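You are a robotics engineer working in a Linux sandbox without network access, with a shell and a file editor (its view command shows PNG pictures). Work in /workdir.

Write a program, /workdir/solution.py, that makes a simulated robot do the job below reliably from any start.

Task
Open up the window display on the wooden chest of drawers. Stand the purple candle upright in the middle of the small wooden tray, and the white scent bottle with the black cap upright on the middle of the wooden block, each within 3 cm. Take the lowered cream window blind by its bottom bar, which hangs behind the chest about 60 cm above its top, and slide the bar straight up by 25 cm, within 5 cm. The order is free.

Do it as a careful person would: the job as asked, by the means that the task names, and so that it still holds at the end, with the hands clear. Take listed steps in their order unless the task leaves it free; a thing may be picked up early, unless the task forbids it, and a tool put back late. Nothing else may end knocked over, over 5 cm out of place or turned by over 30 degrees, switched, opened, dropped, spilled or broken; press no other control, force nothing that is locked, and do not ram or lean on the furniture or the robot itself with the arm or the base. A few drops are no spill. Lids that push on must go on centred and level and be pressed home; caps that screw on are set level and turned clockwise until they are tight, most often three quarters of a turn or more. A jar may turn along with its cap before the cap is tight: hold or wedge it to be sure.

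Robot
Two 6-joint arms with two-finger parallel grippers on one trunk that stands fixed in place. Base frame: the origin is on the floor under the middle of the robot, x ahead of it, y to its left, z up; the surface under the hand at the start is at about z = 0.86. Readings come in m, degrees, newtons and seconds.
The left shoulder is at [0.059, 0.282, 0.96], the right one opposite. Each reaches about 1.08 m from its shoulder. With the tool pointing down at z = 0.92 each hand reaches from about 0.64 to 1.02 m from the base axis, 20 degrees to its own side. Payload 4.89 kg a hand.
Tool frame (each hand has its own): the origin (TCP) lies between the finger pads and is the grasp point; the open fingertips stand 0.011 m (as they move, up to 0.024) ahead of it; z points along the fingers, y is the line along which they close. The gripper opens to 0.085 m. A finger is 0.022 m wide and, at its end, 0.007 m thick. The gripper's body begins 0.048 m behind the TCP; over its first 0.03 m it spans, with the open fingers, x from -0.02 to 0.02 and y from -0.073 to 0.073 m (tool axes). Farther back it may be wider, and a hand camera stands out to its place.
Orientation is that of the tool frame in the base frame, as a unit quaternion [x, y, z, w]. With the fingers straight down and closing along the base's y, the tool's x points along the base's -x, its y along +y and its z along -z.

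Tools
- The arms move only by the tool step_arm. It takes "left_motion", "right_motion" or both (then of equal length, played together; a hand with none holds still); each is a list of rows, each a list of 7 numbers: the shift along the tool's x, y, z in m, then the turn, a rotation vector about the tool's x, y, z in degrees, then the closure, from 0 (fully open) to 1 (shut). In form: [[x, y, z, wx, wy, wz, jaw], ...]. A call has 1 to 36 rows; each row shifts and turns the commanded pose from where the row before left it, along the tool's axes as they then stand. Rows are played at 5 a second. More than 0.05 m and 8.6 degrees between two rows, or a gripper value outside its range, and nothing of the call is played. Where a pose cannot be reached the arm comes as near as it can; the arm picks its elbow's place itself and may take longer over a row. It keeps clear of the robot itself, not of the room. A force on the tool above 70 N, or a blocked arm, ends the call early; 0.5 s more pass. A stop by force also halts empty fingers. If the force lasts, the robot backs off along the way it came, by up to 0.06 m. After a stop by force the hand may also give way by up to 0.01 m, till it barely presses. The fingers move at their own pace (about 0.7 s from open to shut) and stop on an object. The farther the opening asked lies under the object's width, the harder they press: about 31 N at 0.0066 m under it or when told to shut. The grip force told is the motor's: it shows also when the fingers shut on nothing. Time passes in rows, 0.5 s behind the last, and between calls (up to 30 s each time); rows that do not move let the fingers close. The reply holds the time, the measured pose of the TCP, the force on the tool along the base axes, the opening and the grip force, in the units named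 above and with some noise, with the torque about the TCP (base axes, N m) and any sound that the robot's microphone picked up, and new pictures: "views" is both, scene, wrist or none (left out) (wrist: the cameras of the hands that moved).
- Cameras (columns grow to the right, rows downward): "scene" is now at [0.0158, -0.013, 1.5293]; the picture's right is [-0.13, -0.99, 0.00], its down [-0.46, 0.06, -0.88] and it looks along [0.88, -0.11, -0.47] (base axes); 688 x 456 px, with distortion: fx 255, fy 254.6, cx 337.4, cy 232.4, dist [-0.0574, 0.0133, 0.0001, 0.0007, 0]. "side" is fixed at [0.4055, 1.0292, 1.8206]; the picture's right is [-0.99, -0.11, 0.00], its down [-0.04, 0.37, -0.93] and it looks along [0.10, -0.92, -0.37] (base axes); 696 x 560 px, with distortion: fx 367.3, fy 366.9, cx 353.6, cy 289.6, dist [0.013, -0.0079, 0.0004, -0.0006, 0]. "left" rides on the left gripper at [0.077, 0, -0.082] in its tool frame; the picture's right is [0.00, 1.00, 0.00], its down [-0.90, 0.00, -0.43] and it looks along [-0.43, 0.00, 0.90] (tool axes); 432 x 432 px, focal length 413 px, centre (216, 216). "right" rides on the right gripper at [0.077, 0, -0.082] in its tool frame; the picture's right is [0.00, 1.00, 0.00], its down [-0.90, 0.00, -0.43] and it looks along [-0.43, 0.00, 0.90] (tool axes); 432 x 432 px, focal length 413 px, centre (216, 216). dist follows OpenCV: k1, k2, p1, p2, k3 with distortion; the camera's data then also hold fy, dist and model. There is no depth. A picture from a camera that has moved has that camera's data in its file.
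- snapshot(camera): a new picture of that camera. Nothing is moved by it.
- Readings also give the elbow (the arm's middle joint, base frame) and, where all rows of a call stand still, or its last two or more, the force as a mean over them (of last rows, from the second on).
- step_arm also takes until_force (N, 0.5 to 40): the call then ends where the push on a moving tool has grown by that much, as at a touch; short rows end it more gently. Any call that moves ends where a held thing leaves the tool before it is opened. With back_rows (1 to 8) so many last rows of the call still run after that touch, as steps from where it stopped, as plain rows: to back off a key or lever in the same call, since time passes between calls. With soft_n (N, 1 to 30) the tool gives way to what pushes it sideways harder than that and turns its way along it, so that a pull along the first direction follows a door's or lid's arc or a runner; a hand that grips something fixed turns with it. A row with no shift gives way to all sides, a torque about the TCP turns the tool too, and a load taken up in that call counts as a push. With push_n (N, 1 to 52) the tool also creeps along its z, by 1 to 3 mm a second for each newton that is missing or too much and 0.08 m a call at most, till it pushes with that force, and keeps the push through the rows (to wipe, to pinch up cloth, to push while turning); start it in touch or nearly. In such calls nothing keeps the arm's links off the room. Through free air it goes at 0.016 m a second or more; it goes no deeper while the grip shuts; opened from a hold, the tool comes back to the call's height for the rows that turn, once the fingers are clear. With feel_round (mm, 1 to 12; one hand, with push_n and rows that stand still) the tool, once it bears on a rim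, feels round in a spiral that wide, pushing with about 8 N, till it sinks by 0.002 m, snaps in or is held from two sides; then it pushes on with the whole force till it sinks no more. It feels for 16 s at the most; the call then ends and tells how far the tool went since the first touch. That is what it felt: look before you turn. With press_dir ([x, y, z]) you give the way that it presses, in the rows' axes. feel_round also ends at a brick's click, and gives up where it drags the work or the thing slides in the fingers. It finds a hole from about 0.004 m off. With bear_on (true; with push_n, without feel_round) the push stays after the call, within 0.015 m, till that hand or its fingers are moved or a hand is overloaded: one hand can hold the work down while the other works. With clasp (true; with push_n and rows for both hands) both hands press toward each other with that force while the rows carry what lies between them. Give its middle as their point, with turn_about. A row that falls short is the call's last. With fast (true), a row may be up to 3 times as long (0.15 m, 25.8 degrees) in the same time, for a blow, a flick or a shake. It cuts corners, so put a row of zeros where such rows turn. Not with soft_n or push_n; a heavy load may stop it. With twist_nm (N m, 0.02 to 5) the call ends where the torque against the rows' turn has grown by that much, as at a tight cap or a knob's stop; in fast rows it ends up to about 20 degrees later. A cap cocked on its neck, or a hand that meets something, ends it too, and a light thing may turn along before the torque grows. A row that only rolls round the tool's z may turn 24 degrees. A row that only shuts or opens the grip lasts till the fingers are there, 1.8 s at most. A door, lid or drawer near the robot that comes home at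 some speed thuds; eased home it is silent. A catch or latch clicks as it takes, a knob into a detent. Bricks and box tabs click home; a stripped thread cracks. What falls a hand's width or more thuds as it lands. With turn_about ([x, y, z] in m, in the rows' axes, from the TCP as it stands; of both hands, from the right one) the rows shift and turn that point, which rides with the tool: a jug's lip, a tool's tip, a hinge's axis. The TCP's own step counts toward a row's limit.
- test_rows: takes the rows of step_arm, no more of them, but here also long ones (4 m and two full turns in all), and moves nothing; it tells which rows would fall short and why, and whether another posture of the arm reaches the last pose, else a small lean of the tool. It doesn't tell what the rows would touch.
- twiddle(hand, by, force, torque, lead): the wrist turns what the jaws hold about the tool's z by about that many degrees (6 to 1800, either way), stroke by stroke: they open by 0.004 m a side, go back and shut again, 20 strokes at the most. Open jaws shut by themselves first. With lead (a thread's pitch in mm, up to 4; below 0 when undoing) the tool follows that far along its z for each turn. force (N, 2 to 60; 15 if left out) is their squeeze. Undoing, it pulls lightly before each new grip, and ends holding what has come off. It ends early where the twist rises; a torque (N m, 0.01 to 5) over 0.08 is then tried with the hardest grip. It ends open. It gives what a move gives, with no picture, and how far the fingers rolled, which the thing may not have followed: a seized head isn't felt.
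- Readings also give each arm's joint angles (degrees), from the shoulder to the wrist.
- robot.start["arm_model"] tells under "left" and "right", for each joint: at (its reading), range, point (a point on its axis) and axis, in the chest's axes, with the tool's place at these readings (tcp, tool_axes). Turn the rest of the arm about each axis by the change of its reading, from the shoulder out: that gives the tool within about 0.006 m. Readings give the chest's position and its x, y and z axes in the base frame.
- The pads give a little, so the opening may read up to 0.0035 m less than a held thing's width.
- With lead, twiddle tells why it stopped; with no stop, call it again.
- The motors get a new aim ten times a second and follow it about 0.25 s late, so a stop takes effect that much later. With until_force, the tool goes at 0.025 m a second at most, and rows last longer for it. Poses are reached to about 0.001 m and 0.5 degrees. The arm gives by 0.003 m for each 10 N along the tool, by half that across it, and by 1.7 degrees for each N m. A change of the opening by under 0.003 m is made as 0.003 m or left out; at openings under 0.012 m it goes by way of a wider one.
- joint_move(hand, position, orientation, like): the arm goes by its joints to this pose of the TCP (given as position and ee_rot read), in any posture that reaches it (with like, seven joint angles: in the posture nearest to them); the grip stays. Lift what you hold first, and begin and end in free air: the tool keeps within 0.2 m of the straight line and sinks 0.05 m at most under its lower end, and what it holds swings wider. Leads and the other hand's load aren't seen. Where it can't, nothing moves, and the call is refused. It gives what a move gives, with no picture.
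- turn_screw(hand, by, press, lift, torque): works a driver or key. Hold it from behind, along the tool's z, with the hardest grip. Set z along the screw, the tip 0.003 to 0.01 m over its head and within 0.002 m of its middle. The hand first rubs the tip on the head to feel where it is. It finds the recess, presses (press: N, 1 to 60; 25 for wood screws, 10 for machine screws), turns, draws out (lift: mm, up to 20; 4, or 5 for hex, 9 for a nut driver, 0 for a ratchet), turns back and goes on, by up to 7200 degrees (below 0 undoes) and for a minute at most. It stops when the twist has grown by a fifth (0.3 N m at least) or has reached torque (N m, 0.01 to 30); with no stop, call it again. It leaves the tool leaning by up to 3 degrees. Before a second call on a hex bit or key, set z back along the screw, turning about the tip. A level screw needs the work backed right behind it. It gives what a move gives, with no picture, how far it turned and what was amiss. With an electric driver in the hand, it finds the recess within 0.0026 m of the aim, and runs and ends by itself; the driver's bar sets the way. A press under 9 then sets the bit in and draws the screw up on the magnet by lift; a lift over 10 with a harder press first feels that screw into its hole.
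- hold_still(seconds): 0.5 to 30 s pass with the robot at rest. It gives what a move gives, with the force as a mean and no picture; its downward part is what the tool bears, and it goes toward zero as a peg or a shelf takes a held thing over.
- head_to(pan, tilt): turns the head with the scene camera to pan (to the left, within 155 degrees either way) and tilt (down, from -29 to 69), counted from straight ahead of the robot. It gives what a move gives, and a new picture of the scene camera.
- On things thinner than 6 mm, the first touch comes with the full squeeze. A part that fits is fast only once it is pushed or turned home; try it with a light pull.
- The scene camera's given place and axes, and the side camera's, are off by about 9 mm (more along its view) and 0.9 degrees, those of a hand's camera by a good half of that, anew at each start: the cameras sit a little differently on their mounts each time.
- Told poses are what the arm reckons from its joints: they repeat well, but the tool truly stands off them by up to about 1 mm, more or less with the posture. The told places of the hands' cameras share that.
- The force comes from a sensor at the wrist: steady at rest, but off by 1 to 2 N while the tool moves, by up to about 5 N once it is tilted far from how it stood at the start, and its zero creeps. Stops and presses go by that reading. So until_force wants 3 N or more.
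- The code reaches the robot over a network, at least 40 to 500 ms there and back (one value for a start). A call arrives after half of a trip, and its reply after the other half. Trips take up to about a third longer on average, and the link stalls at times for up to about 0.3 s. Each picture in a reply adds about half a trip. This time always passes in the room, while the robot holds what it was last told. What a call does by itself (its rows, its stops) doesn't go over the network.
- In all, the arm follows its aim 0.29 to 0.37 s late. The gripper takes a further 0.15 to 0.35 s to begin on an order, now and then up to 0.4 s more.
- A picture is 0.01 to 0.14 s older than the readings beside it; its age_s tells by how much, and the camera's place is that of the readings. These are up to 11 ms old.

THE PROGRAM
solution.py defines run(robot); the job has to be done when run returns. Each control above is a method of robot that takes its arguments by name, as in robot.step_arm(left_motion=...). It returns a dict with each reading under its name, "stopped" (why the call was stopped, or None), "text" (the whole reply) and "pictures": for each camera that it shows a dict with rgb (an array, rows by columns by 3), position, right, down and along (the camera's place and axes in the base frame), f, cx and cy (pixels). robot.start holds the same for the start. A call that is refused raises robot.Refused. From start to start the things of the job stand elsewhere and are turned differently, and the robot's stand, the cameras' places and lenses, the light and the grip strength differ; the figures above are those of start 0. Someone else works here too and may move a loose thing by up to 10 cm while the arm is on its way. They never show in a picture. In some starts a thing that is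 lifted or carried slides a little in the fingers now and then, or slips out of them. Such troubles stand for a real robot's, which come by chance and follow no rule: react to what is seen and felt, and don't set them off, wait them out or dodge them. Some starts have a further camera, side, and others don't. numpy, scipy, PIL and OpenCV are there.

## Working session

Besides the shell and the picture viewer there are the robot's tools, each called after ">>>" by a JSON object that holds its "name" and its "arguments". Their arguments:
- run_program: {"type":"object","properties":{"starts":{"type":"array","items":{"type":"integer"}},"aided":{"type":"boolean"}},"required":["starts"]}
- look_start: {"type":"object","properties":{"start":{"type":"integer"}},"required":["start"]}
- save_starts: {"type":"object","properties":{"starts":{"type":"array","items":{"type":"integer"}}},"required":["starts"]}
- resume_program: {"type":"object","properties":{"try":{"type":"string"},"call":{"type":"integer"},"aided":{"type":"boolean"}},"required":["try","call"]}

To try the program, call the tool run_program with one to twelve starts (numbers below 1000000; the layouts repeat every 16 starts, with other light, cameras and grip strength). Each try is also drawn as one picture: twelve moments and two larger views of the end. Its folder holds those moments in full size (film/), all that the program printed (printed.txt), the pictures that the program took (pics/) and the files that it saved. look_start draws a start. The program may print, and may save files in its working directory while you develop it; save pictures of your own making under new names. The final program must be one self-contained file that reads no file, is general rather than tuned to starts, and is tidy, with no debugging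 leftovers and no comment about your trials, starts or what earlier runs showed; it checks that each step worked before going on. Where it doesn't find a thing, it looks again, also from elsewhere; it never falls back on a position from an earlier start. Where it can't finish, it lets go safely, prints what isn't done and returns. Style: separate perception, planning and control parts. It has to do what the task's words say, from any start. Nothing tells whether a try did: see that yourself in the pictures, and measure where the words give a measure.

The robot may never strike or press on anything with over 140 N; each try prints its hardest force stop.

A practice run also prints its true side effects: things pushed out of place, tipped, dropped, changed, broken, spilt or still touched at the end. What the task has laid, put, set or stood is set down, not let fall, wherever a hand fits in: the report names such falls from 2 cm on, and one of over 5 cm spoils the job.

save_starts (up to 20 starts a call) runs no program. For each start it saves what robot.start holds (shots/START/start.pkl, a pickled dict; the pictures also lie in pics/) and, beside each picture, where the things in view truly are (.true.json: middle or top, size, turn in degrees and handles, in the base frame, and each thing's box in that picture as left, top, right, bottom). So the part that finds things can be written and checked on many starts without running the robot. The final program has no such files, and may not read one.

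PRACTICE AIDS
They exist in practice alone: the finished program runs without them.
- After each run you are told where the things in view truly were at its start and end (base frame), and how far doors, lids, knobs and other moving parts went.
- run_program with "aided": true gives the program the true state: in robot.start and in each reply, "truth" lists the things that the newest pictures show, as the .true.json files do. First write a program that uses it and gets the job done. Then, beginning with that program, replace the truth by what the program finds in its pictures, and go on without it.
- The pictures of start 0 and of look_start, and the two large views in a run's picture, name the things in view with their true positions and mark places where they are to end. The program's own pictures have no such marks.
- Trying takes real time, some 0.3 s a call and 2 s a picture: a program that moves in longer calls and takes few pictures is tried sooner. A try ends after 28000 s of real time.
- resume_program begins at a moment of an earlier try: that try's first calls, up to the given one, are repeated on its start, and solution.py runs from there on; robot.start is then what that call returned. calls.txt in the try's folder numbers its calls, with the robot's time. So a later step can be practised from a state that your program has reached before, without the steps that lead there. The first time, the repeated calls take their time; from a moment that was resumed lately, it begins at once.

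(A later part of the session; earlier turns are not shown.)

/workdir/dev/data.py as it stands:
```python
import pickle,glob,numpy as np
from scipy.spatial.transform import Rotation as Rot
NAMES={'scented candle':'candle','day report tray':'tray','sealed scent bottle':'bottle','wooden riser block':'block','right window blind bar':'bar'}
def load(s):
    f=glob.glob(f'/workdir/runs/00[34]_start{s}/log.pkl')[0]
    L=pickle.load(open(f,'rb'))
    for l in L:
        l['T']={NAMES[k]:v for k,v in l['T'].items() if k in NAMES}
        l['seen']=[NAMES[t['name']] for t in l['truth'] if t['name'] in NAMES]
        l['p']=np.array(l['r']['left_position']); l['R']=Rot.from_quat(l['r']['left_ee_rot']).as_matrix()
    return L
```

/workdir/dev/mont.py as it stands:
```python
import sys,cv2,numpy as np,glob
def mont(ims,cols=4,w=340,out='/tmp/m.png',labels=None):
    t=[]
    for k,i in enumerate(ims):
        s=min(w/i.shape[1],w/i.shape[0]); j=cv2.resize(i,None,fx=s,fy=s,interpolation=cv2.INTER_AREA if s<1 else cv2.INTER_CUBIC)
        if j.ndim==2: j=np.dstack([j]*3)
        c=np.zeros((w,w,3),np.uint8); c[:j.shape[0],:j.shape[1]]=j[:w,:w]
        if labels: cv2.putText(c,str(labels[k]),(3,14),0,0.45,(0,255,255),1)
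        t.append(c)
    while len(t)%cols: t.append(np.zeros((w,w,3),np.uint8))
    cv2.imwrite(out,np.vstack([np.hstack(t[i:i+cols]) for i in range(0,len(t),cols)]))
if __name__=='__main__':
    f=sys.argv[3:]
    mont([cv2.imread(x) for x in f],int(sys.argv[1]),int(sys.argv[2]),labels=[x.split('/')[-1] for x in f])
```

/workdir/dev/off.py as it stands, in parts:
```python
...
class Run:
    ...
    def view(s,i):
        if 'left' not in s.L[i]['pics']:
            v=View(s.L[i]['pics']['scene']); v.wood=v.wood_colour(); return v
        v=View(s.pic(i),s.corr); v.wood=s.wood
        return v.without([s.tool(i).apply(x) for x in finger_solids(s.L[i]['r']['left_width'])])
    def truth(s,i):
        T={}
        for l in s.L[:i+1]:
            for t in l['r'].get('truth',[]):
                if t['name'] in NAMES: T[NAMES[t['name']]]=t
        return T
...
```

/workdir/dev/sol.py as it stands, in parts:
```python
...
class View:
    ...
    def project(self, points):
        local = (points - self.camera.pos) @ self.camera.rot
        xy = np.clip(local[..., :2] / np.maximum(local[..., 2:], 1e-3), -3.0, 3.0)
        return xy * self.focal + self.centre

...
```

>>> {"name": "run_program", "arguments": {"starts": [22,23,24,25,26,27,28,29,30,31,32,33], "aided": true}}

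```text
start 22: the program ran to its end; ended at 143 s after 63 calls; force stops 0; side effects: none; picture: runs/008_start22/film.png
truly, at the start (base frame, m): scented candle middle [0.44, 0.245, 0.902], turned -124.0 degrees; day report tray middle [0.616, 0.314, 0.872], turned -178.0 degrees; sealed scent bottle middle [0.439, 0.059, 0.925], turned 5.0 degrees; wooden riser block middle [0.618, 0.083, 0.905], turned 48.0 degrees; right window blind bar middle [0.719, 0.25, 1.485], slid to 0.0 (shut 0.0, open 0.875); scatter cushion middle [0.518, -0.219, 0.918]
truly, at the end (base frame, m): scented candle middle [0.615, 0.317, 0.906], turned -127.0 degrees; day report tray middle [0.616, 0.314, 0.872], turned -178.0 degrees; sealed scent bottle middle [0.619, 0.085, 1.015], turned 3.0 degrees; wooden riser block middle [0.618, 0.083, 0.905], turned 48.0 degrees; right window blind bar middle [0.719, 0.25, 1.737], slid to 0.2522 (shut 0.0, open 0.875)
truly, parts that move: right window blind bar slides from 0 (shut) to 875 (open) mm: 0 at the start, 0 to 252.2 on the way, 252.2 at the end; knee s drawer slides from 0 (shut) to 296 (open) mm: 0 at the start, 0 to 0 on the way, 0 at the end; wool s drawer slides from 0 (shut) to 296 (open) mm: 0 at the start, 0 to 0 on the way, 0 at the end; sport s drawer slides from 0 (shut) to 296 (open) mm: 0 at the start, 0 to 0 on the way, 0 at the end
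The blind is up, the candle stands in the tray and the bottle on the block.

start 23: the program ran to its end; ended at 136 s after 63 calls; force stops 0; side effects: none; picture: runs/008_start23/film.png
truly, at the start (base frame, m): scented candle middle [0.316, 0.238, 0.902], turned -101.0 degrees; day report tray middle [0.505, 0.315, 0.872], turned -77.0 degrees; sealed scent bottle middle [0.438, 0.085, 0.925], turned -179.0 degrees; wooden riser block middle [0.604, 0.042, 0.905], turned -17.0 degrees; right window blind bar middle [0.669, 0.25, 1.485], slid to 0.0 (shut 0.0, open 0.875); scatter cushion middle [0.468, -0.219, 0.918]
truly, at the end (base frame, m): scented candle middle [0.506, 0.316, 0.906], turned -101.0 degrees; day report tray middle [0.505, 0.315, 0.872], turned -77.0 degrees; sealed scent bottle middle [0.607, 0.042, 1.015], turned -179.0 degrees; wooden riser block middle [0.604, 0.042, 0.905], turned -17.0 degrees; right window blind bar middle [0.669, 0.25, 1.738], slid to 0.2533 (shut 0.0, open 0.875)
truly, parts that move: right window blind bar slides from 0 (shut) to 875 (open) mm: 0 at the start, 0 to 253.3 on the way, 253.3 at the end; knee s drawer slides from 0 (shut) to 296 (open) mm: 0 at the start, 0 to 0 on the way, 0 at the end; wool s drawer slides from 0 (shut) to 296 (open) mm: 0 at the start, 0 to 0 on the way, 0 at the end; knee m drawer slides from 0 (shut) to 296 (open) mm: 0 at the start, 0 to 0 on the way, 0 at the end; wool m drawer slides from 0 (shut) to 296 (open) mm: 0 at the start, 0 to 0 on the way, 0 at the end; ankle s drawer slides from 0 (shut) to 296 (open) mm: 0 at the start, 0 to 0 on the way, 0 at the end; sport s drawer slides from 0 (shut) to 296 (open) mm: 0 at the start, 0 to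 0 on the way, 0 at the end
The blind is up, the candle stands in the tray and the bottle on the block.

start 24: the program ran to its end; ended at 180 s after 83 calls; force stops 0; side effects: none; picture: runs/008_start24/film.png
truly, at the start (base frame, m): scented candle middle [0.369, 0.408, 0.902], turned 26.0 degrees; day report tray middle [0.588, 0.34, 0.872], turned 90.0 degrees; sealed scent bottle middle [0.367, 0.18, 0.925], turned 146.0 degrees; wooden riser block middle [0.594, 0.116, 0.905], turned 2.0 degrees; right window blind bar middle [0.669, 0.25, 1.485], slid to 0.0 (shut 0.0, open 0.875); scatter cushion middle [0.468, -0.219, 0.918]
truly, at the end (base frame, m): scented candle middle [0.588, 0.341, 0.906], turned -45.0 degrees; day report tray middle [0.588, 0.34, 0.872], turned 90.0 degrees; sealed scent bottle middle [0.593, 0.118, 1.015], turned 90.0 degrees; wooden riser block middle [0.594, 0.116, 0.905], turned 2.0 degrees; right window blind bar middle [0.669, 0.25, 1.737], slid to 0.2527 (shut 0.0, open 0.875)
truly, parts that move: right window blind bar slides from 0 (shut) to 875 (open) mm: 0 at the start, 0 to 252.7 on the way, 252.7 at the end; knee s drawer slides from 0 (shut) to 296 (open) mm: 0 at the start, 0 to 0 on the way, 0 at the end; ankle s drawer slides from 0 (shut) to 296 (open) mm: 0 at the start, 0 to 0 on the way, 0 at the end; wool s drawer slides from 0 (shut) to 296 (open) mm: 0 at the start, 0 to 0 on the way, 0 at the end
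Setback: the bottle slipped out; looking again.
The blind is up, the candle stands in the tray and the bottle on the block.

start 25: the program ran to its end; ended at 249 s after 108 calls; force stops 0; side effects: none; picture: runs/008_start25/film.png
truly, at the start (base frame, m): scented candle middle [0.392, 0.402, 0.902], turned 140.0 degrees; day report tray middle [0.57, 0.271, 0.872], turned -93.0 degrees; sealed scent bottle middle [0.338, 0.149, 0.925], turned 16.0 degrees; wooden riser block middle [0.487, 0.044, 0.905], turned 15.0 degrees; right window blind bar middle [0.669, 0.25, 1.485], slid to 0.0 (shut 0.0, open 0.875); scatter cushion middle [0.468, -0.219, 0.918]
truly, at the end (base frame, m): scented candle middle [0.571, 0.266, 0.906], turned 72.0 degrees; day report tray middle [0.57, 0.271, 0.872], turned -93.0 degrees; sealed scent bottle middle [0.488, 0.037, 1.015], turned 0.0 degrees; wooden riser block middle [0.487, 0.044, 0.905], turned 15.0 degrees; right window blind bar middle [0.669, 0.25, 1.729], slid to 0.2445 (shut 0.0, open 0.875)
truly, parts that move: right window blind bar slides from 0 (shut) to 875 (open) mm: 0 at the start, 0 to 244.5 on the way, 244.5 at the end; knee s drawer slides from 0 (shut) to 296 (open) mm: 0 at the start, 0 to 0 on the way, 0 at the end; ankle s drawer slides from 0 (shut) to 296 (open) mm: 0 at the start, 0 to 0 on the way, 0 at the end; wool s drawer slides from 0 (shut) to 296 (open) mm: 0 at the start, 0 to 0 on the way, 0 at the end; knee m drawer slides from 0 (shut) to 296 (open) mm: 0 at the start, 0 to 0 on the way, 0 at the end; wool m drawer slides from 0 (shut) to 296 (open) mm: 0 at the start, 0 to 0 on the way, 0 at the end
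Setback: the bottle slipped out; looking again.
Setback: the bottle slipped out; looking again.
The blind is up, the candle stands in the tray and the bottle on the block.

start 26: the program ran to its end; ended at 166 s after 77 calls; force stops 0; side effects: none; picture: runs/008_start26/film.png
truly, at the start (base frame, m): scented candle middle [0.393, 0.345, 0.902], turned -115.0 degrees; day report tray middle [0.605, 0.339, 0.872], turned 93.0 degrees; sealed scent bottle middle [0.437, -0.001, 0.925], turned 41.0 degrees; wooden riser block middle [0.635, 0.124, 0.905], turned 26.0 degrees; right window blind bar middle [0.719, 0.25, 1.485], slid to 0.0 (shut 0.0, open 0.875); scatter cushion middle [0.518, -0.219, 0.918]
truly, at the end (base frame, m): scented candle middle [0.606, 0.339, 0.906], turned -129.0 degrees; day report tray middle [0.605, 0.339, 0.872], turned 93.0 degrees; sealed scent bottle middle [0.636, 0.123, 1.015], turned 0.0 degrees; wooden riser block middle [0.635, 0.124, 0.905], turned 26.0 degrees; right window blind bar middle [0.719, 0.25, 1.737], slid to 0.2526 (shut 0.0, open 0.875)
truly, parts that move: right window blind bar slides from 0 (shut) to 875 (open) mm: 0 at the start, 0 to 252.6 on the way, 252.6 at the end; knee s drawer slides from 0 (shut) to 296 (open) mm: 0 at the start, 0 to 0 on the way, 0 at the end; wool s drawer slides from 0 (shut) to 296 (open) mm: 0 at the start, 0 to 0 on the way, 0 at the end; ankle s drawer slides from 0 (shut) to 296 (open) mm: 0 at the start, 0 to 0 on the way, 0 at the end; knee m drawer slides from 0 (shut) to 296 (open) mm: 0 at the start, 0 to 0 on the way, 0 at the end; sport s drawer slides from 0 (shut) to 296 (open) mm: 0 at the start, 0 to 0 on the way,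 0 at the end
Setback: the fingers met something beside the candle; looking again.
The blind is up, the candle stands in the tray and the bottle on the block.

start 27: the program ran to its end; ended at 221 s after 101 calls; force stops 0; side effects: none; picture: runs/008_start27/film.png
truly, at the start (base frame, m): scented candle middle [0.346, 0.248, 0.902], turned 93.0 degrees; day report tray middle [0.537, 0.292, 0.872], turned 62.0 degrees; sealed scent bottle middle [0.341, 0.024, 0.925], turned -6.0 degrees; wooden riser block middle [0.457, 0.068, 0.905], turned 0.0 degrees; right window blind bar middle [0.669, 0.25, 1.485], slid to 0.0 (shut 0.0, open 0.875); scatter cushion middle [0.468, -0.219, 0.918]
truly, at the end (base frame, m): scented candle middle [0.535, 0.295, 0.906], turned 89.0 degrees; day report tray middle [0.537, 0.292, 0.872], turned 62.0 degrees; sealed scent bottle middle [0.456, 0.069, 1.015], turned 11.0 degrees; wooden riser block middle [0.457, 0.068, 0.905], turned 0.0 degrees; right window blind bar middle [0.669, 0.25, 1.737], slid to 0.2519 (shut 0.0, open 0.875)
truly, parts that move: right window blind bar slides from 0 (shut) to 875 (open) mm: 0 at the start, 0 to 251.9 on the way, 251.9 at the end; knee s drawer slides from 0 (shut) to 296 (open) mm: 0 at the start, 0 to 0 on the way, 0 at the end; wool s drawer slides from 0 (shut) to 296 (open) mm: 0 at the start, 0 to 0 on the way, 0 at the end; knee m drawer slides from 0 (shut) to 296 (open) mm: 0 at the start, 0 to 0 on the way, 0 at the end; wool m drawer slides from 0 (shut) to 296 (open) mm: 0 at the start, 0 to 0 on the way, 0 at the end; sport s drawer slides from 0 (shut) to 296 (open) mm: 0 at the start, 0 to 0 on the way, 0 at the end
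Setback: the bottle slipped out; looking again.
Setback: the bottle slipped out; looking again.
The blind is up, the candle stands in the tray and the bottle on the block.

start 28: the program ran to its end; ended at 151 s after 63 calls; force stops 0; side effects: none; picture: runs/008_start28/film.png
truly, at the start (base frame, m): scented candle middle [0.415, 0.335, 0.902], turned -170.0 degrees; day report tray middle [0.596, 0.274, 0.872], turned -110.0 degrees; sealed scent bottle middle [0.347, 0.084, 0.925], turned 26.0 degrees; wooden riser block middle [0.616, 0.029, 0.905], turned 68.0 degrees; right window blind bar middle [0.669, 0.2, 1.485], slid to 0.0 (shut 0.0, open 0.875); scatter cushion middle [0.468, -0.269, 0.918]; scatter cushion middle [0.468, 0.571, 0.918]
truly, at the end (base frame, m): scented candle middle [0.594, 0.273, 0.906], turned 150.0 degrees; day report tray middle [0.596, 0.274, 0.872], turned -110.0 degrees; sealed scent bottle middle [0.614, 0.029, 1.015], turned 0.0 degrees; wooden riser block middle [0.616, 0.029, 0.905], turned 68.0 degrees; right window blind bar middle [0.669, 0.2, 1.736], slid to 0.2514 (shut 0.0, open 0.875); scatter cushion middle [0.468, -0.269, 0.918]
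truly, parts that move: right window blind bar slides from 0 (shut) to 875 (open) mm: 0 at the start, 0 to 251.4 on the way, 251.4 at the end; knee s drawer slides from 0 (shut) to 296 (open) mm: 0 at the start, 0 to 0 on the way, 0 at the end; wool s drawer slides from 0 (shut) to 296 (open) mm: 0 at the start, 0 to 0 on the way, 0 at the end; knee m drawer slides from 0 (shut) to 296 (open) mm: 0 at the start, 0 to 0 on the way, 0 at the end; wool m drawer slides from 0 (shut) to 296 (open) mm: 0 at the start, 0 to 0 on the way, 0 at the end
The blind is up, the candle stands in the tray and the bottle on the block.

start 29: the program ran to its end; ended at 402 s after 167 calls; force stops 0; side effects: none; picture: runs/008_start29/film.png
truly, at the start (base frame, m): scented candle middle [0.426, 0.108, 0.902], turned -10.0 degrees; day report tray middle [0.601, 0.223, 0.872], turned 168.0 degrees; sealed scent bottle middle [0.397, 0.001, 0.925], turned 141.0 degrees; wooden riser block middle [0.614, 0.035, 0.905], turned 2.0 degrees; right window blind bar middle [0.719, 0.25, 1.485], slid to 0.0 (shut 0.0, open 0.875); scatter cushion middle [0.518, -0.219, 0.918]
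truly, at the end (base frame, m): scented candle middle [0.6, 0.232, 0.906], turned -25.0 degrees; day report tray middle [0.601, 0.223, 0.872], turned 168.0 degrees; sealed scent bottle middle [0.608, 0.043, 1.015], turned 90.0 degrees; wooden riser block middle [0.614, 0.035, 0.905], turned 2.0 degrees; right window blind bar middle [0.719, 0.25, 1.731], slid to 0.2464 (shut 0.0, open 0.875)
truly, parts that move: right window blind bar slides from 0 (shut) to 875 (open) mm: 0 at the start, 0 to 246.4 on the way, 246.4 at the end; wool s drawer slides from 0 (shut) to 296 (open) mm: 0 at the start, 0 to 0 on the way, 0 at the end; sport s drawer slides from 0 (shut) to 296 (open) mm: 0 at the start, 0 to 0 on the way, 0 at the end; knee s drawer slides from 0 (shut) to 296 (open) mm: 0 at the start, 0 to 0 on the way, 0 at the end; wool m drawer slides from 0 (shut) to 296 (open) mm: 0 at the start, 0 to 0 on the way, 0 at the end
Setback: the bottle isn't where it was; looking again.
Setback: the fingers met something beside the candle; looking again.
Setback: the bottle isn't where it was; looking again.
Setback: the fingers met something beside the candle; looking again.
Setback: the fingers met something beside the candle; looking again.
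Setback: the fingers met something beside the candle; looking again.
The blind is up, the candle stands in the tray and the bottle on the block.

start 30: the program ran to its end; ended at 143 s after 63 calls; force stops 0; side effects: none; picture: runs/008_start30/film.png
truly, at the start (base frame, m): scented candle middle [0.435, 0.371, 0.902], turned 62.0 degrees; day report tray middle [0.646, 0.286, 0.872], turned 90.0 degrees; sealed scent bottle middle [0.459, 0.203, 0.925], turned 40.0 degrees; wooden riser block middle [0.657, 0.081, 0.905], turned 10.0 degrees; right window blind bar middle [0.769, 0.3, 1.485], slid to 0.0 (shut 0.0, open 0.875); scatter cushion middle [0.568, -0.169, 0.918]
truly, at the end (base frame, m): scented candle middle [0.644, 0.285, 0.906], turned 66.0 degrees; day report tray middle [0.646, 0.286, 0.872], turned 90.0 degrees; sealed scent bottle middle [0.656, 0.08, 1.015], turned 0.0 degrees; wooden riser block middle [0.657, 0.081, 0.905], turned 10.0 degrees; right window blind bar middle [0.769, 0.3, 1.736], slid to 0.2514 (shut 0.0, open 0.875)
truly, parts that move: right window blind bar slides from 0 (shut) to 875 (open) mm: 0 at the start, 0 to 251.4 on the way, 251.4 at the end; knee s drawer slides from 0 (shut) to 296 (open) mm: 0 at the start, 0 to 0 on the way, 0 at the end; wool s drawer slides from 0 (shut) to 296 (open) mm: 0 at the start, 0 to 0 on the way, 0 at the end; knee m drawer slides from 0 (shut) to 296 (open) mm: 0 at the start, 0 to 0 on the way, 0 at the end; ankle s drawer slides from 0 (shut) to 296 (open) mm: 0 at the start, 0 to 0 on the way, 0 at the end; wool m drawer slides from 0 (shut) to 296 (open) mm: 0 at the start, 0 to 0 on the way, 0 at the end
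The blind is up, the candle stands in the tray and the bottle on the block.

start 31: the program ran to its end; ended at 142 s after 63 calls; force stops 0; side effects: none; picture: runs/008_start31/film.png
truly, at the start (base frame, m): scented candle middle [0.541, 0.374, 0.902], turned -173.0 degrees; day report tray middle [0.681, 0.34, 0.872], turned 90.0 degrees; sealed scent bottle middle [0.377, 0.073, 0.925], turned -93.0 degrees; wooden riser block middle [0.606, 0.062, 0.905], turned 85.0 degrees; right window blind bar middle [0.719, 0.25, 1.485], slid to 0.0 (shut 0.0, open 0.875); scatter cushion middle [0.518, -0.219, 0.918]
truly, at the end (base frame, m): scented candle middle [0.682, 0.34, 0.906], turned -171.0 degrees; day report tray middle [0.681, 0.34, 0.872], turned 90.0 degrees; sealed scent bottle middle [0.609, 0.063, 1.015], turned -90.0 degrees; wooden riser block middle [0.606, 0.062, 0.905], turned 85.0 degrees; right window blind bar middle [0.719, 0.25, 1.738], slid to 0.253 (shut 0.0, open 0.875)
truly, parts that move: right window blind bar slides from 0 (shut) to 875 (open) mm: 0 at the start, 0 to 253 on the way, 253 at the end; knee s drawer slides from 0 (shut) to 296 (open) mm: 0 at the start, 0 to 0 on the way, 0 at the end; ankle s drawer slides from 0 (shut) to 296 (open) mm: 0 at the start, 0 to 0 on the way, 0 at the end; wool s drawer slides from 0 (shut) to 296 (open) mm: 0 at the start, 0 to 0 on the way, 0 at the end; wool m drawer slides from 0 (shut) to 296 (open) mm: 0 at the start, 0 to 0 on the way, 0 at the end; sport s drawer slides from 0 (shut) to 296 (open) mm: 0 at the start, 0 to 0 on the way, 0 at the end
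The blind is up, the candle stands in the tray and the bottle on the block.

start 32: the program ran to its end; ended at 186 s after 83 calls; force stops 0; side effects: none; picture: runs/008_start32/film.png
truly, at the start (base frame, m): scented candle middle [0.454, 0.333, 0.902], turned 16.0 degrees; day report tray middle [0.636, 0.242, 0.872], turned 156.0 degrees; sealed scent bottle middle [0.385, 0.129, 0.925], turned -32.0 degrees; wooden riser block middle [0.641, 0.035, 0.905], turned -118.0 degrees; right window blind bar middle [0.719, 0.25, 1.485], slid to 0.0 (shut 0.0, open 0.875); scatter cushion middle [0.518, -0.219, 0.918]
truly, at the end (base frame, m): scented candle middle [0.637, 0.242, 0.906], turned 18.0 degrees; day report tray middle [0.636, 0.242, 0.872], turned 156.0 degrees; sealed scent bottle middle [0.643, 0.036, 1.015], turned 0.0 degrees; wooden riser block middle [0.641, 0.035, 0.905], turned -118.0 degrees; right window blind bar middle [0.719, 0.25, 1.737], slid to 0.2523 (shut 0.0, open 0.875)
truly, parts that move: right window blind bar slides from 0 (shut) to 875 (open) mm: 0 at the start, 0 to 252.3 on the way, 252.3 at the end; knee s drawer slides from 0 (shut) to 296 (open) mm: 0 at the start, 0 to 0 on the way, 0 at the end; wool s drawer slides from 0 (shut) to 296 (open) mm: 0 at the start, 0 to 0 on the way, 0 at the end; ankle s drawer slides from 0 (shut) to 296 (open) mm: 0 at the start, 0 to 0 on the way, 0 at the end; knee m drawer slides from 0 (shut) to 296 (open) mm: 0 at the start, 0 to 0 on the way, 0 at the end; wool m drawer slides from 0 (shut) to 296 (open) mm: 0 at the start, 0 to 0 on the way, 0 at the end
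Setback: the bottle slipped out; looking again.
The blind is up, the candle stands in the tray and the bottle on the block.

start 33: the program ran to its end; ended at 417 s after 171 calls; force stops 0; side effects: candle tipped; picture: runs/008_start33/film.png
truly, at the start (base frame, m): scented candle middle [0.424, 0.391, 0.902], turned 81.0 degrees; day report tray middle [0.638, 0.382, 0.872], turned 174.0 degrees; sealed scent bottle middle [0.386, 0.27, 0.925], turned -8.0 degrees; wooden riser block middle [0.436, 0.084, 0.905], turned 101.0 degrees; right window blind bar middle [0.719, 0.3, 1.485], slid to 0.0 (shut 0.0, open 0.875); scatter cushion middle [0.518, -0.169, 0.918]
truly, at the end (base frame, m): scented candle middle [0.67, 0.382, 0.906], turned -162.0 degrees; day report tray middle [0.668, 0.385, 0.872], turned 174.0 degrees; sealed scent bottle middle [0.436, 0.081, 1.015], turned -1.0 degrees; wooden riser block middle [0.436, 0.084, 0.905], turned 101.0 degrees; right window blind bar middle [0.719, 0.3, 1.739], slid to 0.2538 (shut 0.0, open 0.875)
truly, parts that move: right window blind bar slides from 0 (shut) to 875 (open) mm: 0 at the start, 0 to 253.8 on the way, 253.8 at the end; knee s drawer slides from 0 (shut) to 296 (open) mm: 0 at the start, 0 to 0 on the way, 0 at the end; wool s drawer slides from 0 (shut) to 296 (open) mm: 0 at the start, 0 to 0 on the way, 0 at the end; ankle s drawer slides from 0 (shut) to 296 (open) mm: 0 at the start, 0 to 0 on the way, 0 at the end; knee m drawer slides from 0 (shut) to 296 (open) mm: 0 at the start, 0 to 0 on the way, 0 at the end; sport s drawer slides from 0 (shut) to 296 (open) mm: 0 at the start, 0 to 0 on the way, 0 at the end
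Setback: the candle slipped out; looking again.
Setback: the candle slipped out; looking again.
Setback: the candle isn't where it was; looking again.
The blind is up, the candle stands in the tray and the bottle on the block.
```

View /workdir/runs/008_start33/film.png

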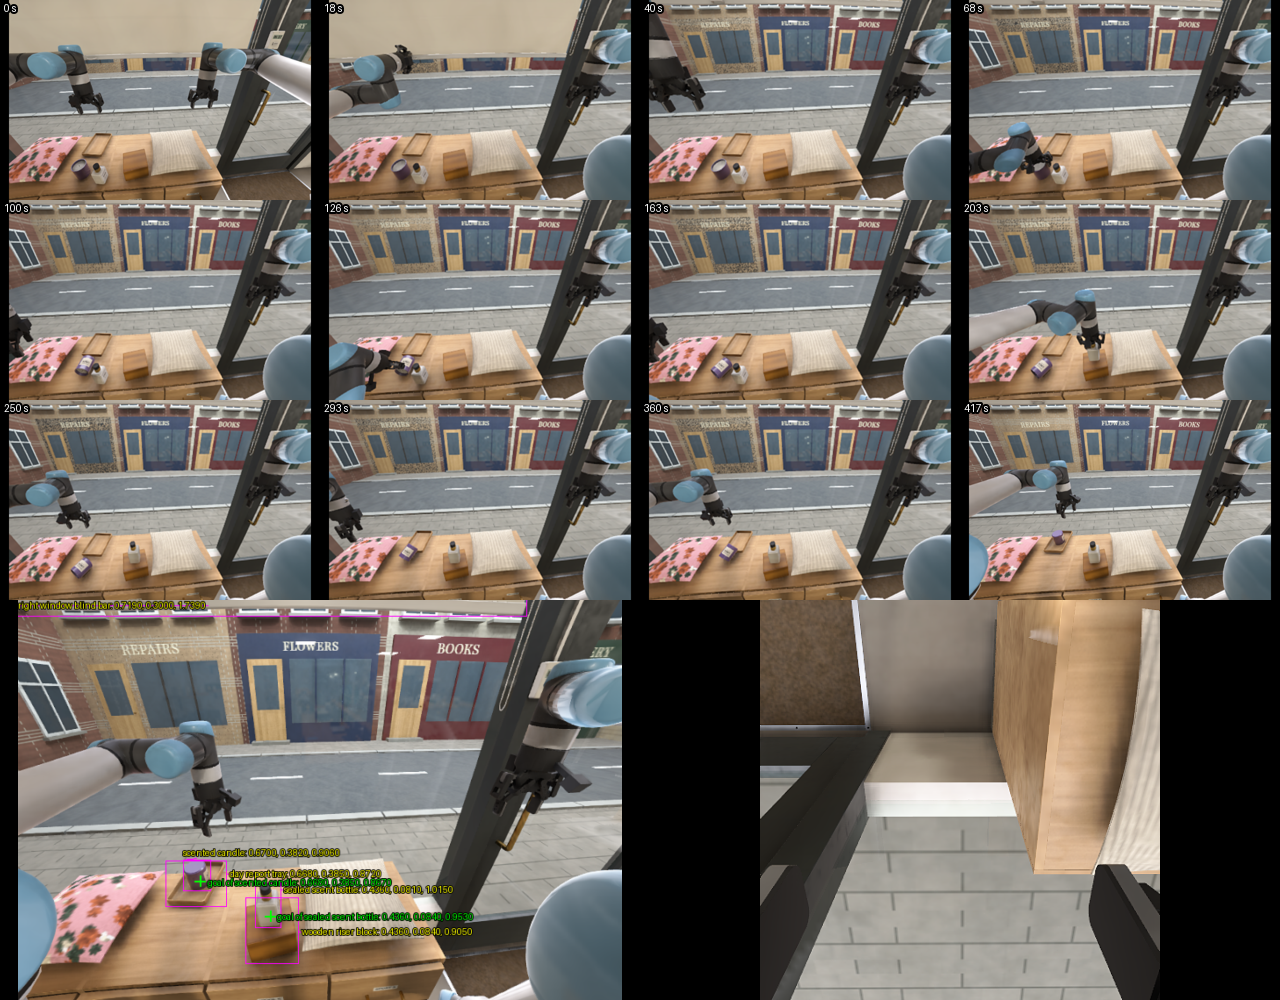

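```bash
cd /workdir; cat > dev/tr.sh <<'E'
#!/bin/bash
# compact trace: tr.sh run from to [marker]
grep -vE "scores|find_stand|hindrance|follow |find_bar|correction|cushions" runs/$1/trace.txt | sed -E "s/ step_arm [0-9.]+//; s/\['left'\] //; s/ \([0-9.]+s\)//; s/stopped in row/ST/; s/\(left hand\): //; s/, /,/g; s/  +/ /g; s/ q \[[^]]*\]//; s/the force on the tool/F/" | cut -c1-170 | awk "/${4:-choose_plan}/{f=1} f" | sed -n "${2:-1},${3:-60}p"
E
dev/tr.sh 008_start33 1 200 | grep -vE "^[0-9]+ \[.*w 0.08[0-9]* 0\.[0-9] $"
```

```text
 choose_plan candle -> Plan(w 0.076 pick P([0.4253 0.3893 0.918 ] yaw -159 tilt 180 az 0) place P([0.639 0.3812 0.922 ] yaw -180 tilt 180 az 0) cost 0.0063)
28 PIC 8 [('candle',[0.424,0.391,0.902],0),('bottle',[0.386,0.27,0.925],0)]
 find_again candle -> P([0.4255 0.3908 0.86 ] yaw -1 tilt 0 az 0)
30 PIC 9 [('candle',[0.424,0.391,0.902],0),('bottle',[0.386,0.27,0.925],0)]
 find_again candle -> P([0.4251 0.3914 0.86 ] yaw -1 tilt 0 az 0)
33 [0.4254,0.3917,0.9186] F [0.2,0.9,-0.3] w 0.076 20.8 
34 [0.5596,0.3832,0.9656] F [-0.2,0.2,-0.5] w 0.0644 0.0 ST 15 the held thing left the tool; the comma
PRINT Setback: the candle slipped out; looking again.
38 PIC 10 [('candle',[0.453,0.382,0.898],90),('bottle',[0.386,0.27,0.925],0)]
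40 PIC 11 [('candle',[0.453,0.382,0.898],90),('bottle',[0.386,0.27,0.925],0)]
 find_loose candle -> P([0.4431 0.3886 0.8698] yaw 25 tilt 15 az -56)
 find_loose bottle -> P([0.3882 0.2684 0.86 ] yaw -4 tilt 0 az 0)
42 PIC 12 [('candle',[0.453,0.382,0.898],90),('bottle',[0.386,0.27,0.925],0)]
44 PIC 13 [('candle',[0.453,0.382,0.898],90),('bottle',[0.386,0.27,0.925],0)]
46 PIC 14 [('candle',[0.453,0.382,0.898],90),('bottle',[0.386,0.27,0.925],0)]
 find_loose candle -> P([0.4966 0.3784 0.899 ] yaw -86 tilt 91 az 176)
48 PIC 15 [('candle',[0.453,0.382,0.898],90),('bottle',[0.386,0.27,0.925],0)]
 find_again tray -> P([0.6395 0.3808 0.86 ] yaw 174 tilt 0 az 0)
49 left hand would fall short: row 2,3,4,5 (row 2: the arm would meet the robot's body; short by 0.032 m and 9.0 degrees; another posture of the arm reaches the last pose
50 left hand would fall short: row 2,3,4,5 (row 2: the arm would meet the robot's body; short by 0.032 m and 9.0 degrees; another posture of the arm reaches the last pose
51 left hand would fall short: row 1,2,3 (row 1: the arm would meet the robot's body; short by 0.009 m and 2.0 degrees; another posture of the arm reaches the last pose)
52 left hand would fall short: row 1,2,3 (row 1: the arm would meet the robot's body; short by 0.009 m and 2.0 degrees; another posture of the arm reaches the last pose)
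53 left hand would fall short: row 2,3,4,5 (row 2: the arm would meet the robot's body; short by 0.032 m and 9.0 degrees; another posture of the arm reaches the last pose
54 left hand would fall short: row 2,3,4,5 (row 2: the arm would meet the robot's body; short by 0.032 m and 9.0 degrees; another posture of the arm reaches the last pose
55 left hand would fall short: row 1,2,3 (row 1: the arm would meet the robot's body; short by 0.009 m and 2.0 degrees; another posture of the arm reaches the last pose)
56 left hand would fall short: row 1,2,3 (row 1: the arm would meet the robot's body; short by 0.009 m and 2.0 degrees; another posture of the arm reaches the last pose)
57 left hand would fall short: row 2,3,4,5 (row 2: the arm would meet the robot's body; short by 0.032 m and 9.0 degrees; another posture of the arm reaches the last pose
58 left hand would fall short: row 7,8 (row 7: the arm would meet the robot's body; short by 0.013 m and 8.0 degrees; no clear posture reaches the last pose from here; it
59 left hand would fall short: row 2,3,4,5 (row 2: the arm would meet the robot's body; short by 0.032 m and 9.0 degrees; another posture of the arm reaches the last pose
 plan_laying candle -> [Plan(w 0.076 pick P([0.4307 0.3826 0.901 ] yaw 176 tilt 179 az -4) place P([0.4125 0.392 0.901 ] yaw -180 tilt 180 az -90) cost 0.0070),Plan(w 0.0
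 choose_plan candle -> Plan(w 0.076 pick P([0.4295 0.3827 0.9007] yaw 176 tilt 154 az -4) place P([0.4146 0.4044 0.9007] yaw 150 tilt 155 az -30) cost 0.0152)
63 PIC 16 [('candle',[0.453,0.382,0.898],90),('bottle',[0.386,0.27,0.925],0)]
 find_again candle -> P([0.4963 0.3792 0.899 ] yaw -87 tilt 91 az 176)
66 [0.429,0.3837,0.9009] F [-1.8,-0.5,-0.4] w 0.076 20.7 
67 [0.4151,0.4052,0.9231] F [-0.8,0.2,-3.8] w 0.076 20.4 
68 [0.4155,0.4046,0.9012] F [-0.6,0.0,-3.0] w 0.076 20.6 ST 8 F changed by as much
 lower candle -> True
72 PIC 17 [('candle',[0.438,0.395,0.898],90),('bottle',[0.386,0.27,0.925],0)]
74 PIC 18 [('candle',[0.438,0.395,0.898],90),('bottle',[0.386,0.27,0.925],0)]
 find_loose candle -> P([0.477 0.3725 0.8997] yaw -108 tilt 91 az 149)
 find_loose bottle -> P([0.3877 0.2683 0.86 ] yaw -5 tilt 0 az 0)
76 PIC 19 [('candle',[0.438,0.395,0.898],90),('bottle',[0.386,0.27,0.925],0)]
78 PIC 20 [('candle',[0.438,0.395,0.898],90),('bottle',[0.386,0.27,0.925],0)]
80 PIC 21 [('candle',[0.438,0.395,0.898],90),('bottle',[0.386,0.27,0.925],0)]
 find_loose candle -> P([0.4752 0.3726 0.9003] yaw -49 tilt 92 az 150)
82 PIC 22 [('candle',[0.438,0.395,0.898],90),('bottle',[0.386,0.27,0.925],0)]
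 find_again block -> P([0.4375 0.0829 0.86 ] yaw 101 tilt 0 az 0)
 choose_plan bottle -> Plan(w 0.055 pick P([0.3877 0.2683 0.947 ] yaw 175 tilt 180 az 0) place P([0.4375 0.0829 1.037 ] yaw 180 tilt 180 az 0) cost 0.0056)
85 [0.388,0.268,1.1312] F [0.7,-0.6,-0.8] w 0.0792 0.1 
86 PIC 23 [('candle',[0.438,0.395,0.898],90),('bottle',[0.386,0.27,0.925],0)]
 find_again bottle -> P([0.3874 0.2697 0.86 ] yaw -7 tilt 0 az 0)
87 [0.3877,0.2683,1.0372] F [0.8,-0.6,-0.5] w 0.0792 0.1 
88 PIC 24 [('candle',[0.438,0.395,0.898],90),('bottle',[0.386,0.27,0.925],0)]
 find_again bottle -> P([0.3874 0.2703 0.86 ] yaw -7 tilt 0 az 0)
89 [0.3877,0.2707,1.0271] F [0.7,-0.7,-0.5] w 0.0792 0.0 
90 [0.3872,0.2704,0.9471] F [0.5,-0.5,-0.5] w 0.0792 0.0 
91 [0.3873,0.2704,0.9472] F [0.3,0.0,0.1] w 0.0553 20.5 
92 [0.4363,0.0819,1.0583] F [0.2,0.2,-3.2] w 0.0553 20.5 
93 PIC 25 [('candle',[0.438,0.395,0.898],90),('bottle',[0.435,0.082,1.036],0)]
 find_again block -> P([0.4372 0.0837 0.86 ] yaw 101 tilt 0 az 0)
 stand_shift bottle -> [0. 0. 0.]
94 [0.4371,0.0818,1.0369] F [1.4,-0.5,-3.2] w 0.0553 21.3 ST 8 F changed by as much
 lower bottle -> True
95 [0.437,0.0817,1.037] F [1.4,-0.4,-0.4] w 0.0796 0.0 
96 [0.4362,0.0823,1.1319] F [0.5,-0.5,-1.0] w 0.0796 0.1 
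99 PIC 26 [('candle',[0.438,0.395,0.898],90),('bottle',[0.436,0.081,1.015],0)]
101 PIC 27 [('candle',[0.438,0.395,0.898],90),('bottle',[0.436,0.081,1.015],0)]
 find_loose candle -> P([0.4767 0.3725 0.8994] yaw -110 tilt 91 az 149)
 find_loose bottle -> P([0.438 0.0792 0.95 ] yaw -1 tilt 0 az 0)
103 PIC 28 [('candle',[0.438,0.395,0.898],90),('bottle',[0.436,0.081,1.015],0)]
105 PIC 29 [('candle',[0.438,0.395,0.898],90),('bottle',[0.436,0.081,1.015],0)]
107 PIC 30 [('candle',[0.438,0.395,0.898],90),('bottle',[0.436,0.081,1.015],0)]
 find_loose candle -> P([0.4752 0.3729 0.8994] yaw -109 tilt 91 az 150)
109 PIC 31 [('candle',[0.438,0.395,0.898],90),('bottle',[0.436,0.081,1.015],0)]
 find_again tray -> P([0.6395 0.381 0.86 ] yaw -6 tilt 0 az 0)
 choose_plan candle -> Plan(w 0.076 pick P([0.4167 0.4063 0.9009] yaw 150 tilt 154 az -30) place P([0.6397 0.3783 0.9313] yaw 94 tilt 115 az 94) cost 0.0211)
113 PIC 32 [('candle',[0.438,0.395,0.898],90),('bottle',[0.436,0.081,1.015],0)]
 find_again candle -> P([0.4746 0.3734 0.8994] yaw -109 tilt 91 az 150)
116 [0.4161,0.4074,0.9012] F [-0.3,0.6,-0.1] w 0.0757 21.0 
117 [0.5277,0.397,0.9465] F [-0.9,-0.6,0.5] w 0.0657 2.7 ST 13 the held thing left the tool; the comma
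PRINT Setback: the candle slipped out; looking again.
121 PIC 33 [('candle',[0.534,0.394,0.911],113),('bottle',[0.436,0.081,1.015],0)]
123 PIC 34 [('candle',[0.534,0.394,0.911],113),('bottle',[0.436,0.081,1.015],0)]
 find_loose candle -> P([0.5308 0.4102 0.8745] yaw -22 tilt 22 az -113)
 find_loose bottle -> P([0.4379 0.0793 0.95 ] yaw 1 tilt 0 az 0)
125 PIC 35 [('candle',[0.534,0.394,0.911],113),('bottle',[0.436,0.081,1.015],0)]
127 PIC 36 [('candle',[0.534,0.394,0.911],113),('bottle',[0.436,0.081,1.015],0)]
129 PIC 37 [('candle',[0.534,0.394,0.911],113),('bottle',[0.436,0.081,1.015],0)]
 find_loose candle -> P([0.4994 0.4126 0.8954] yaw -21 tilt 69 az -29)
131 PIC 38 [('candle',[0.534,0.394,0.911],113),('bottle',[0.436,0.081,1.015],0)]
 find_again tray -> P([0.6703 0.3841 0.86 ] yaw -6 tilt 0 az 0)
 choose_plan candle -> Plan(w 0.076 pick P([0.5546 0.3825 0.9218] yaw 151 tilt 156 az 151) place P([0.6682 0.3842 0.9321] yaw 177 tilt 135 az -3) cost 0.0171)
135 PIC 39 [('candle',[0.534,0.394,0.911],113),('bottle',[0.436,0.081,1.015],0)]
 find_again candle -> None
PRINT Setback: the candle isn't where it was; looking again.
138 PIC 40 [('candle',[0.534,0.394,0.911],113),('bottle',[0.436,0.081,1.015],0)]
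140 PIC 41 [('candle',[0.534,0.394,0.911],113),('bottle',[0.436,0.081,1.015],0)]
 find_loose candle -> P([0.532 0.4096 0.8745] yaw -24 tilt 22 az -115)
 find_loose bottle -> P([0.438 0.0799 0.95 ] yaw 91 tilt 0 az 0)
142 PIC 42 [('candle',[0.534,0.394,0.911],113),('bottle',[0.436,0.081,1.015],0)]
144 PIC 43 [('candle',[0.534,0.394,0.911],113),('bottle',[0.436,0.081,1.015],0)]
146 PIC 44 [('candle',[0.534,0.394,0.911],113),('bottle',[0.436,0.081,1.015],0)]
 find_loose candle -> P([0.5 0.4132 0.8956] yaw -21 tilt 70 az -29)
148 PIC 45 [('candle',[0.534,0.394,0.911],113),('bottle',[0.436,0.081,1.015],0)]
 find_again tray -> P([0.6702 0.3837 0.86 ] yaw -6 tilt 0 az 0)
 choose_plan candle -> Plan(w 0.076 pick P([0.5545 0.3825 0.9215] yaw 151 tilt 165 az 151) place P([0.6696 0.3813 0.9317] yaw -103 tilt 125 az 77) cost 0.0203)
152 PIC 46 [('candle',[0.534,0.394,0.911],113),('bottle',[0.436,0.081,1.015],0)]
 find_again candle -> P([0.5014 0.4154 0.8956] yaw -25 tilt 70 az -33)
155 [0.5545,0.3812,0.9219] F [1.6,-1.0,0.5] w 0.0757 21.3 
156 [0.669,0.3804,0.9535] F [0.7,0.3,-4.4] w 0.0757 20.7 
157 PIC 47 [('candle',[0.669,0.382,0.927],177),('bottle',[0.436,0.081,1.015],0)]
 find_again tray -> None
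 stand_shift candle -> [0. 0. 0.]
158 [0.6696,0.3815,0.9365] F [1.1,-0.5,-3.6] w 0.0757 20.6 ST 7 F changed by as much
159 [0.6697,0.3814,0.9365] F [1.5,-0.4,-3.6] w 0.0757 20.5 ST 2 F changed by as much
 lower candle -> True
163 PIC 48 [('candle',[0.67,0.382,0.906],180),('bottle',[0.436,0.081,1.015],0)]
165 PIC 49 [('candle',[0.67,0.382,0.906],180),('bottle',[0.436,0.081,1.015],0)]
 find_loose candle -> P([0.6528 0.3846 0.8882] yaw -42 tilt 49 az -6)
 find_loose bottle -> P([0.4382 0.0796 0.95 ] yaw 2 tilt 0 az 0)
167 PIC 50 [('candle',[0.67,0.382,0.906],180),('bottle',[0.436,0.081,1.015],0)]
169 PIC 51 [('candle',[0.67,0.382,0.906],180),('bottle',[0.436,0.081,1.015],0)]
171 PIC 52 [('candle',[0.67,0.382,0.906],180),('bottle',[0.436,0.081,1.015],0)]
 find_loose candle -> P([0.6702 0.381 0.864 ] yaw -9 tilt 0 az 0)
PRINT The blind is up,the candle stands in the tray and the bottle on the block.
```

```bash
cd /workdir; cat > /tmp/a.py <<'E'
import sys; sys.path.insert(0,'/workdir/dev')
from off import *
R=Run('008_start33'); ims=[]; I=(10,11,33,34,35,36,37,39,46,48,50,51)
for i in I:
    v=R.view(i); c=np.array(R.truth(i)['candle']['centre']); h=int(.075*413/np.linalg.norm(c-v.camera.pos))
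    u=np.clip(v.project(c).astype(int),h,432-h); ims.append(v.rgb[max(u[1]-h,0):u[1]+h,max(u[0]-h,0):u[0]+h,::-1])
mont(ims,4,380,labels=I)
E
python3 /tmp/a.py
```

```text
(no output)
```

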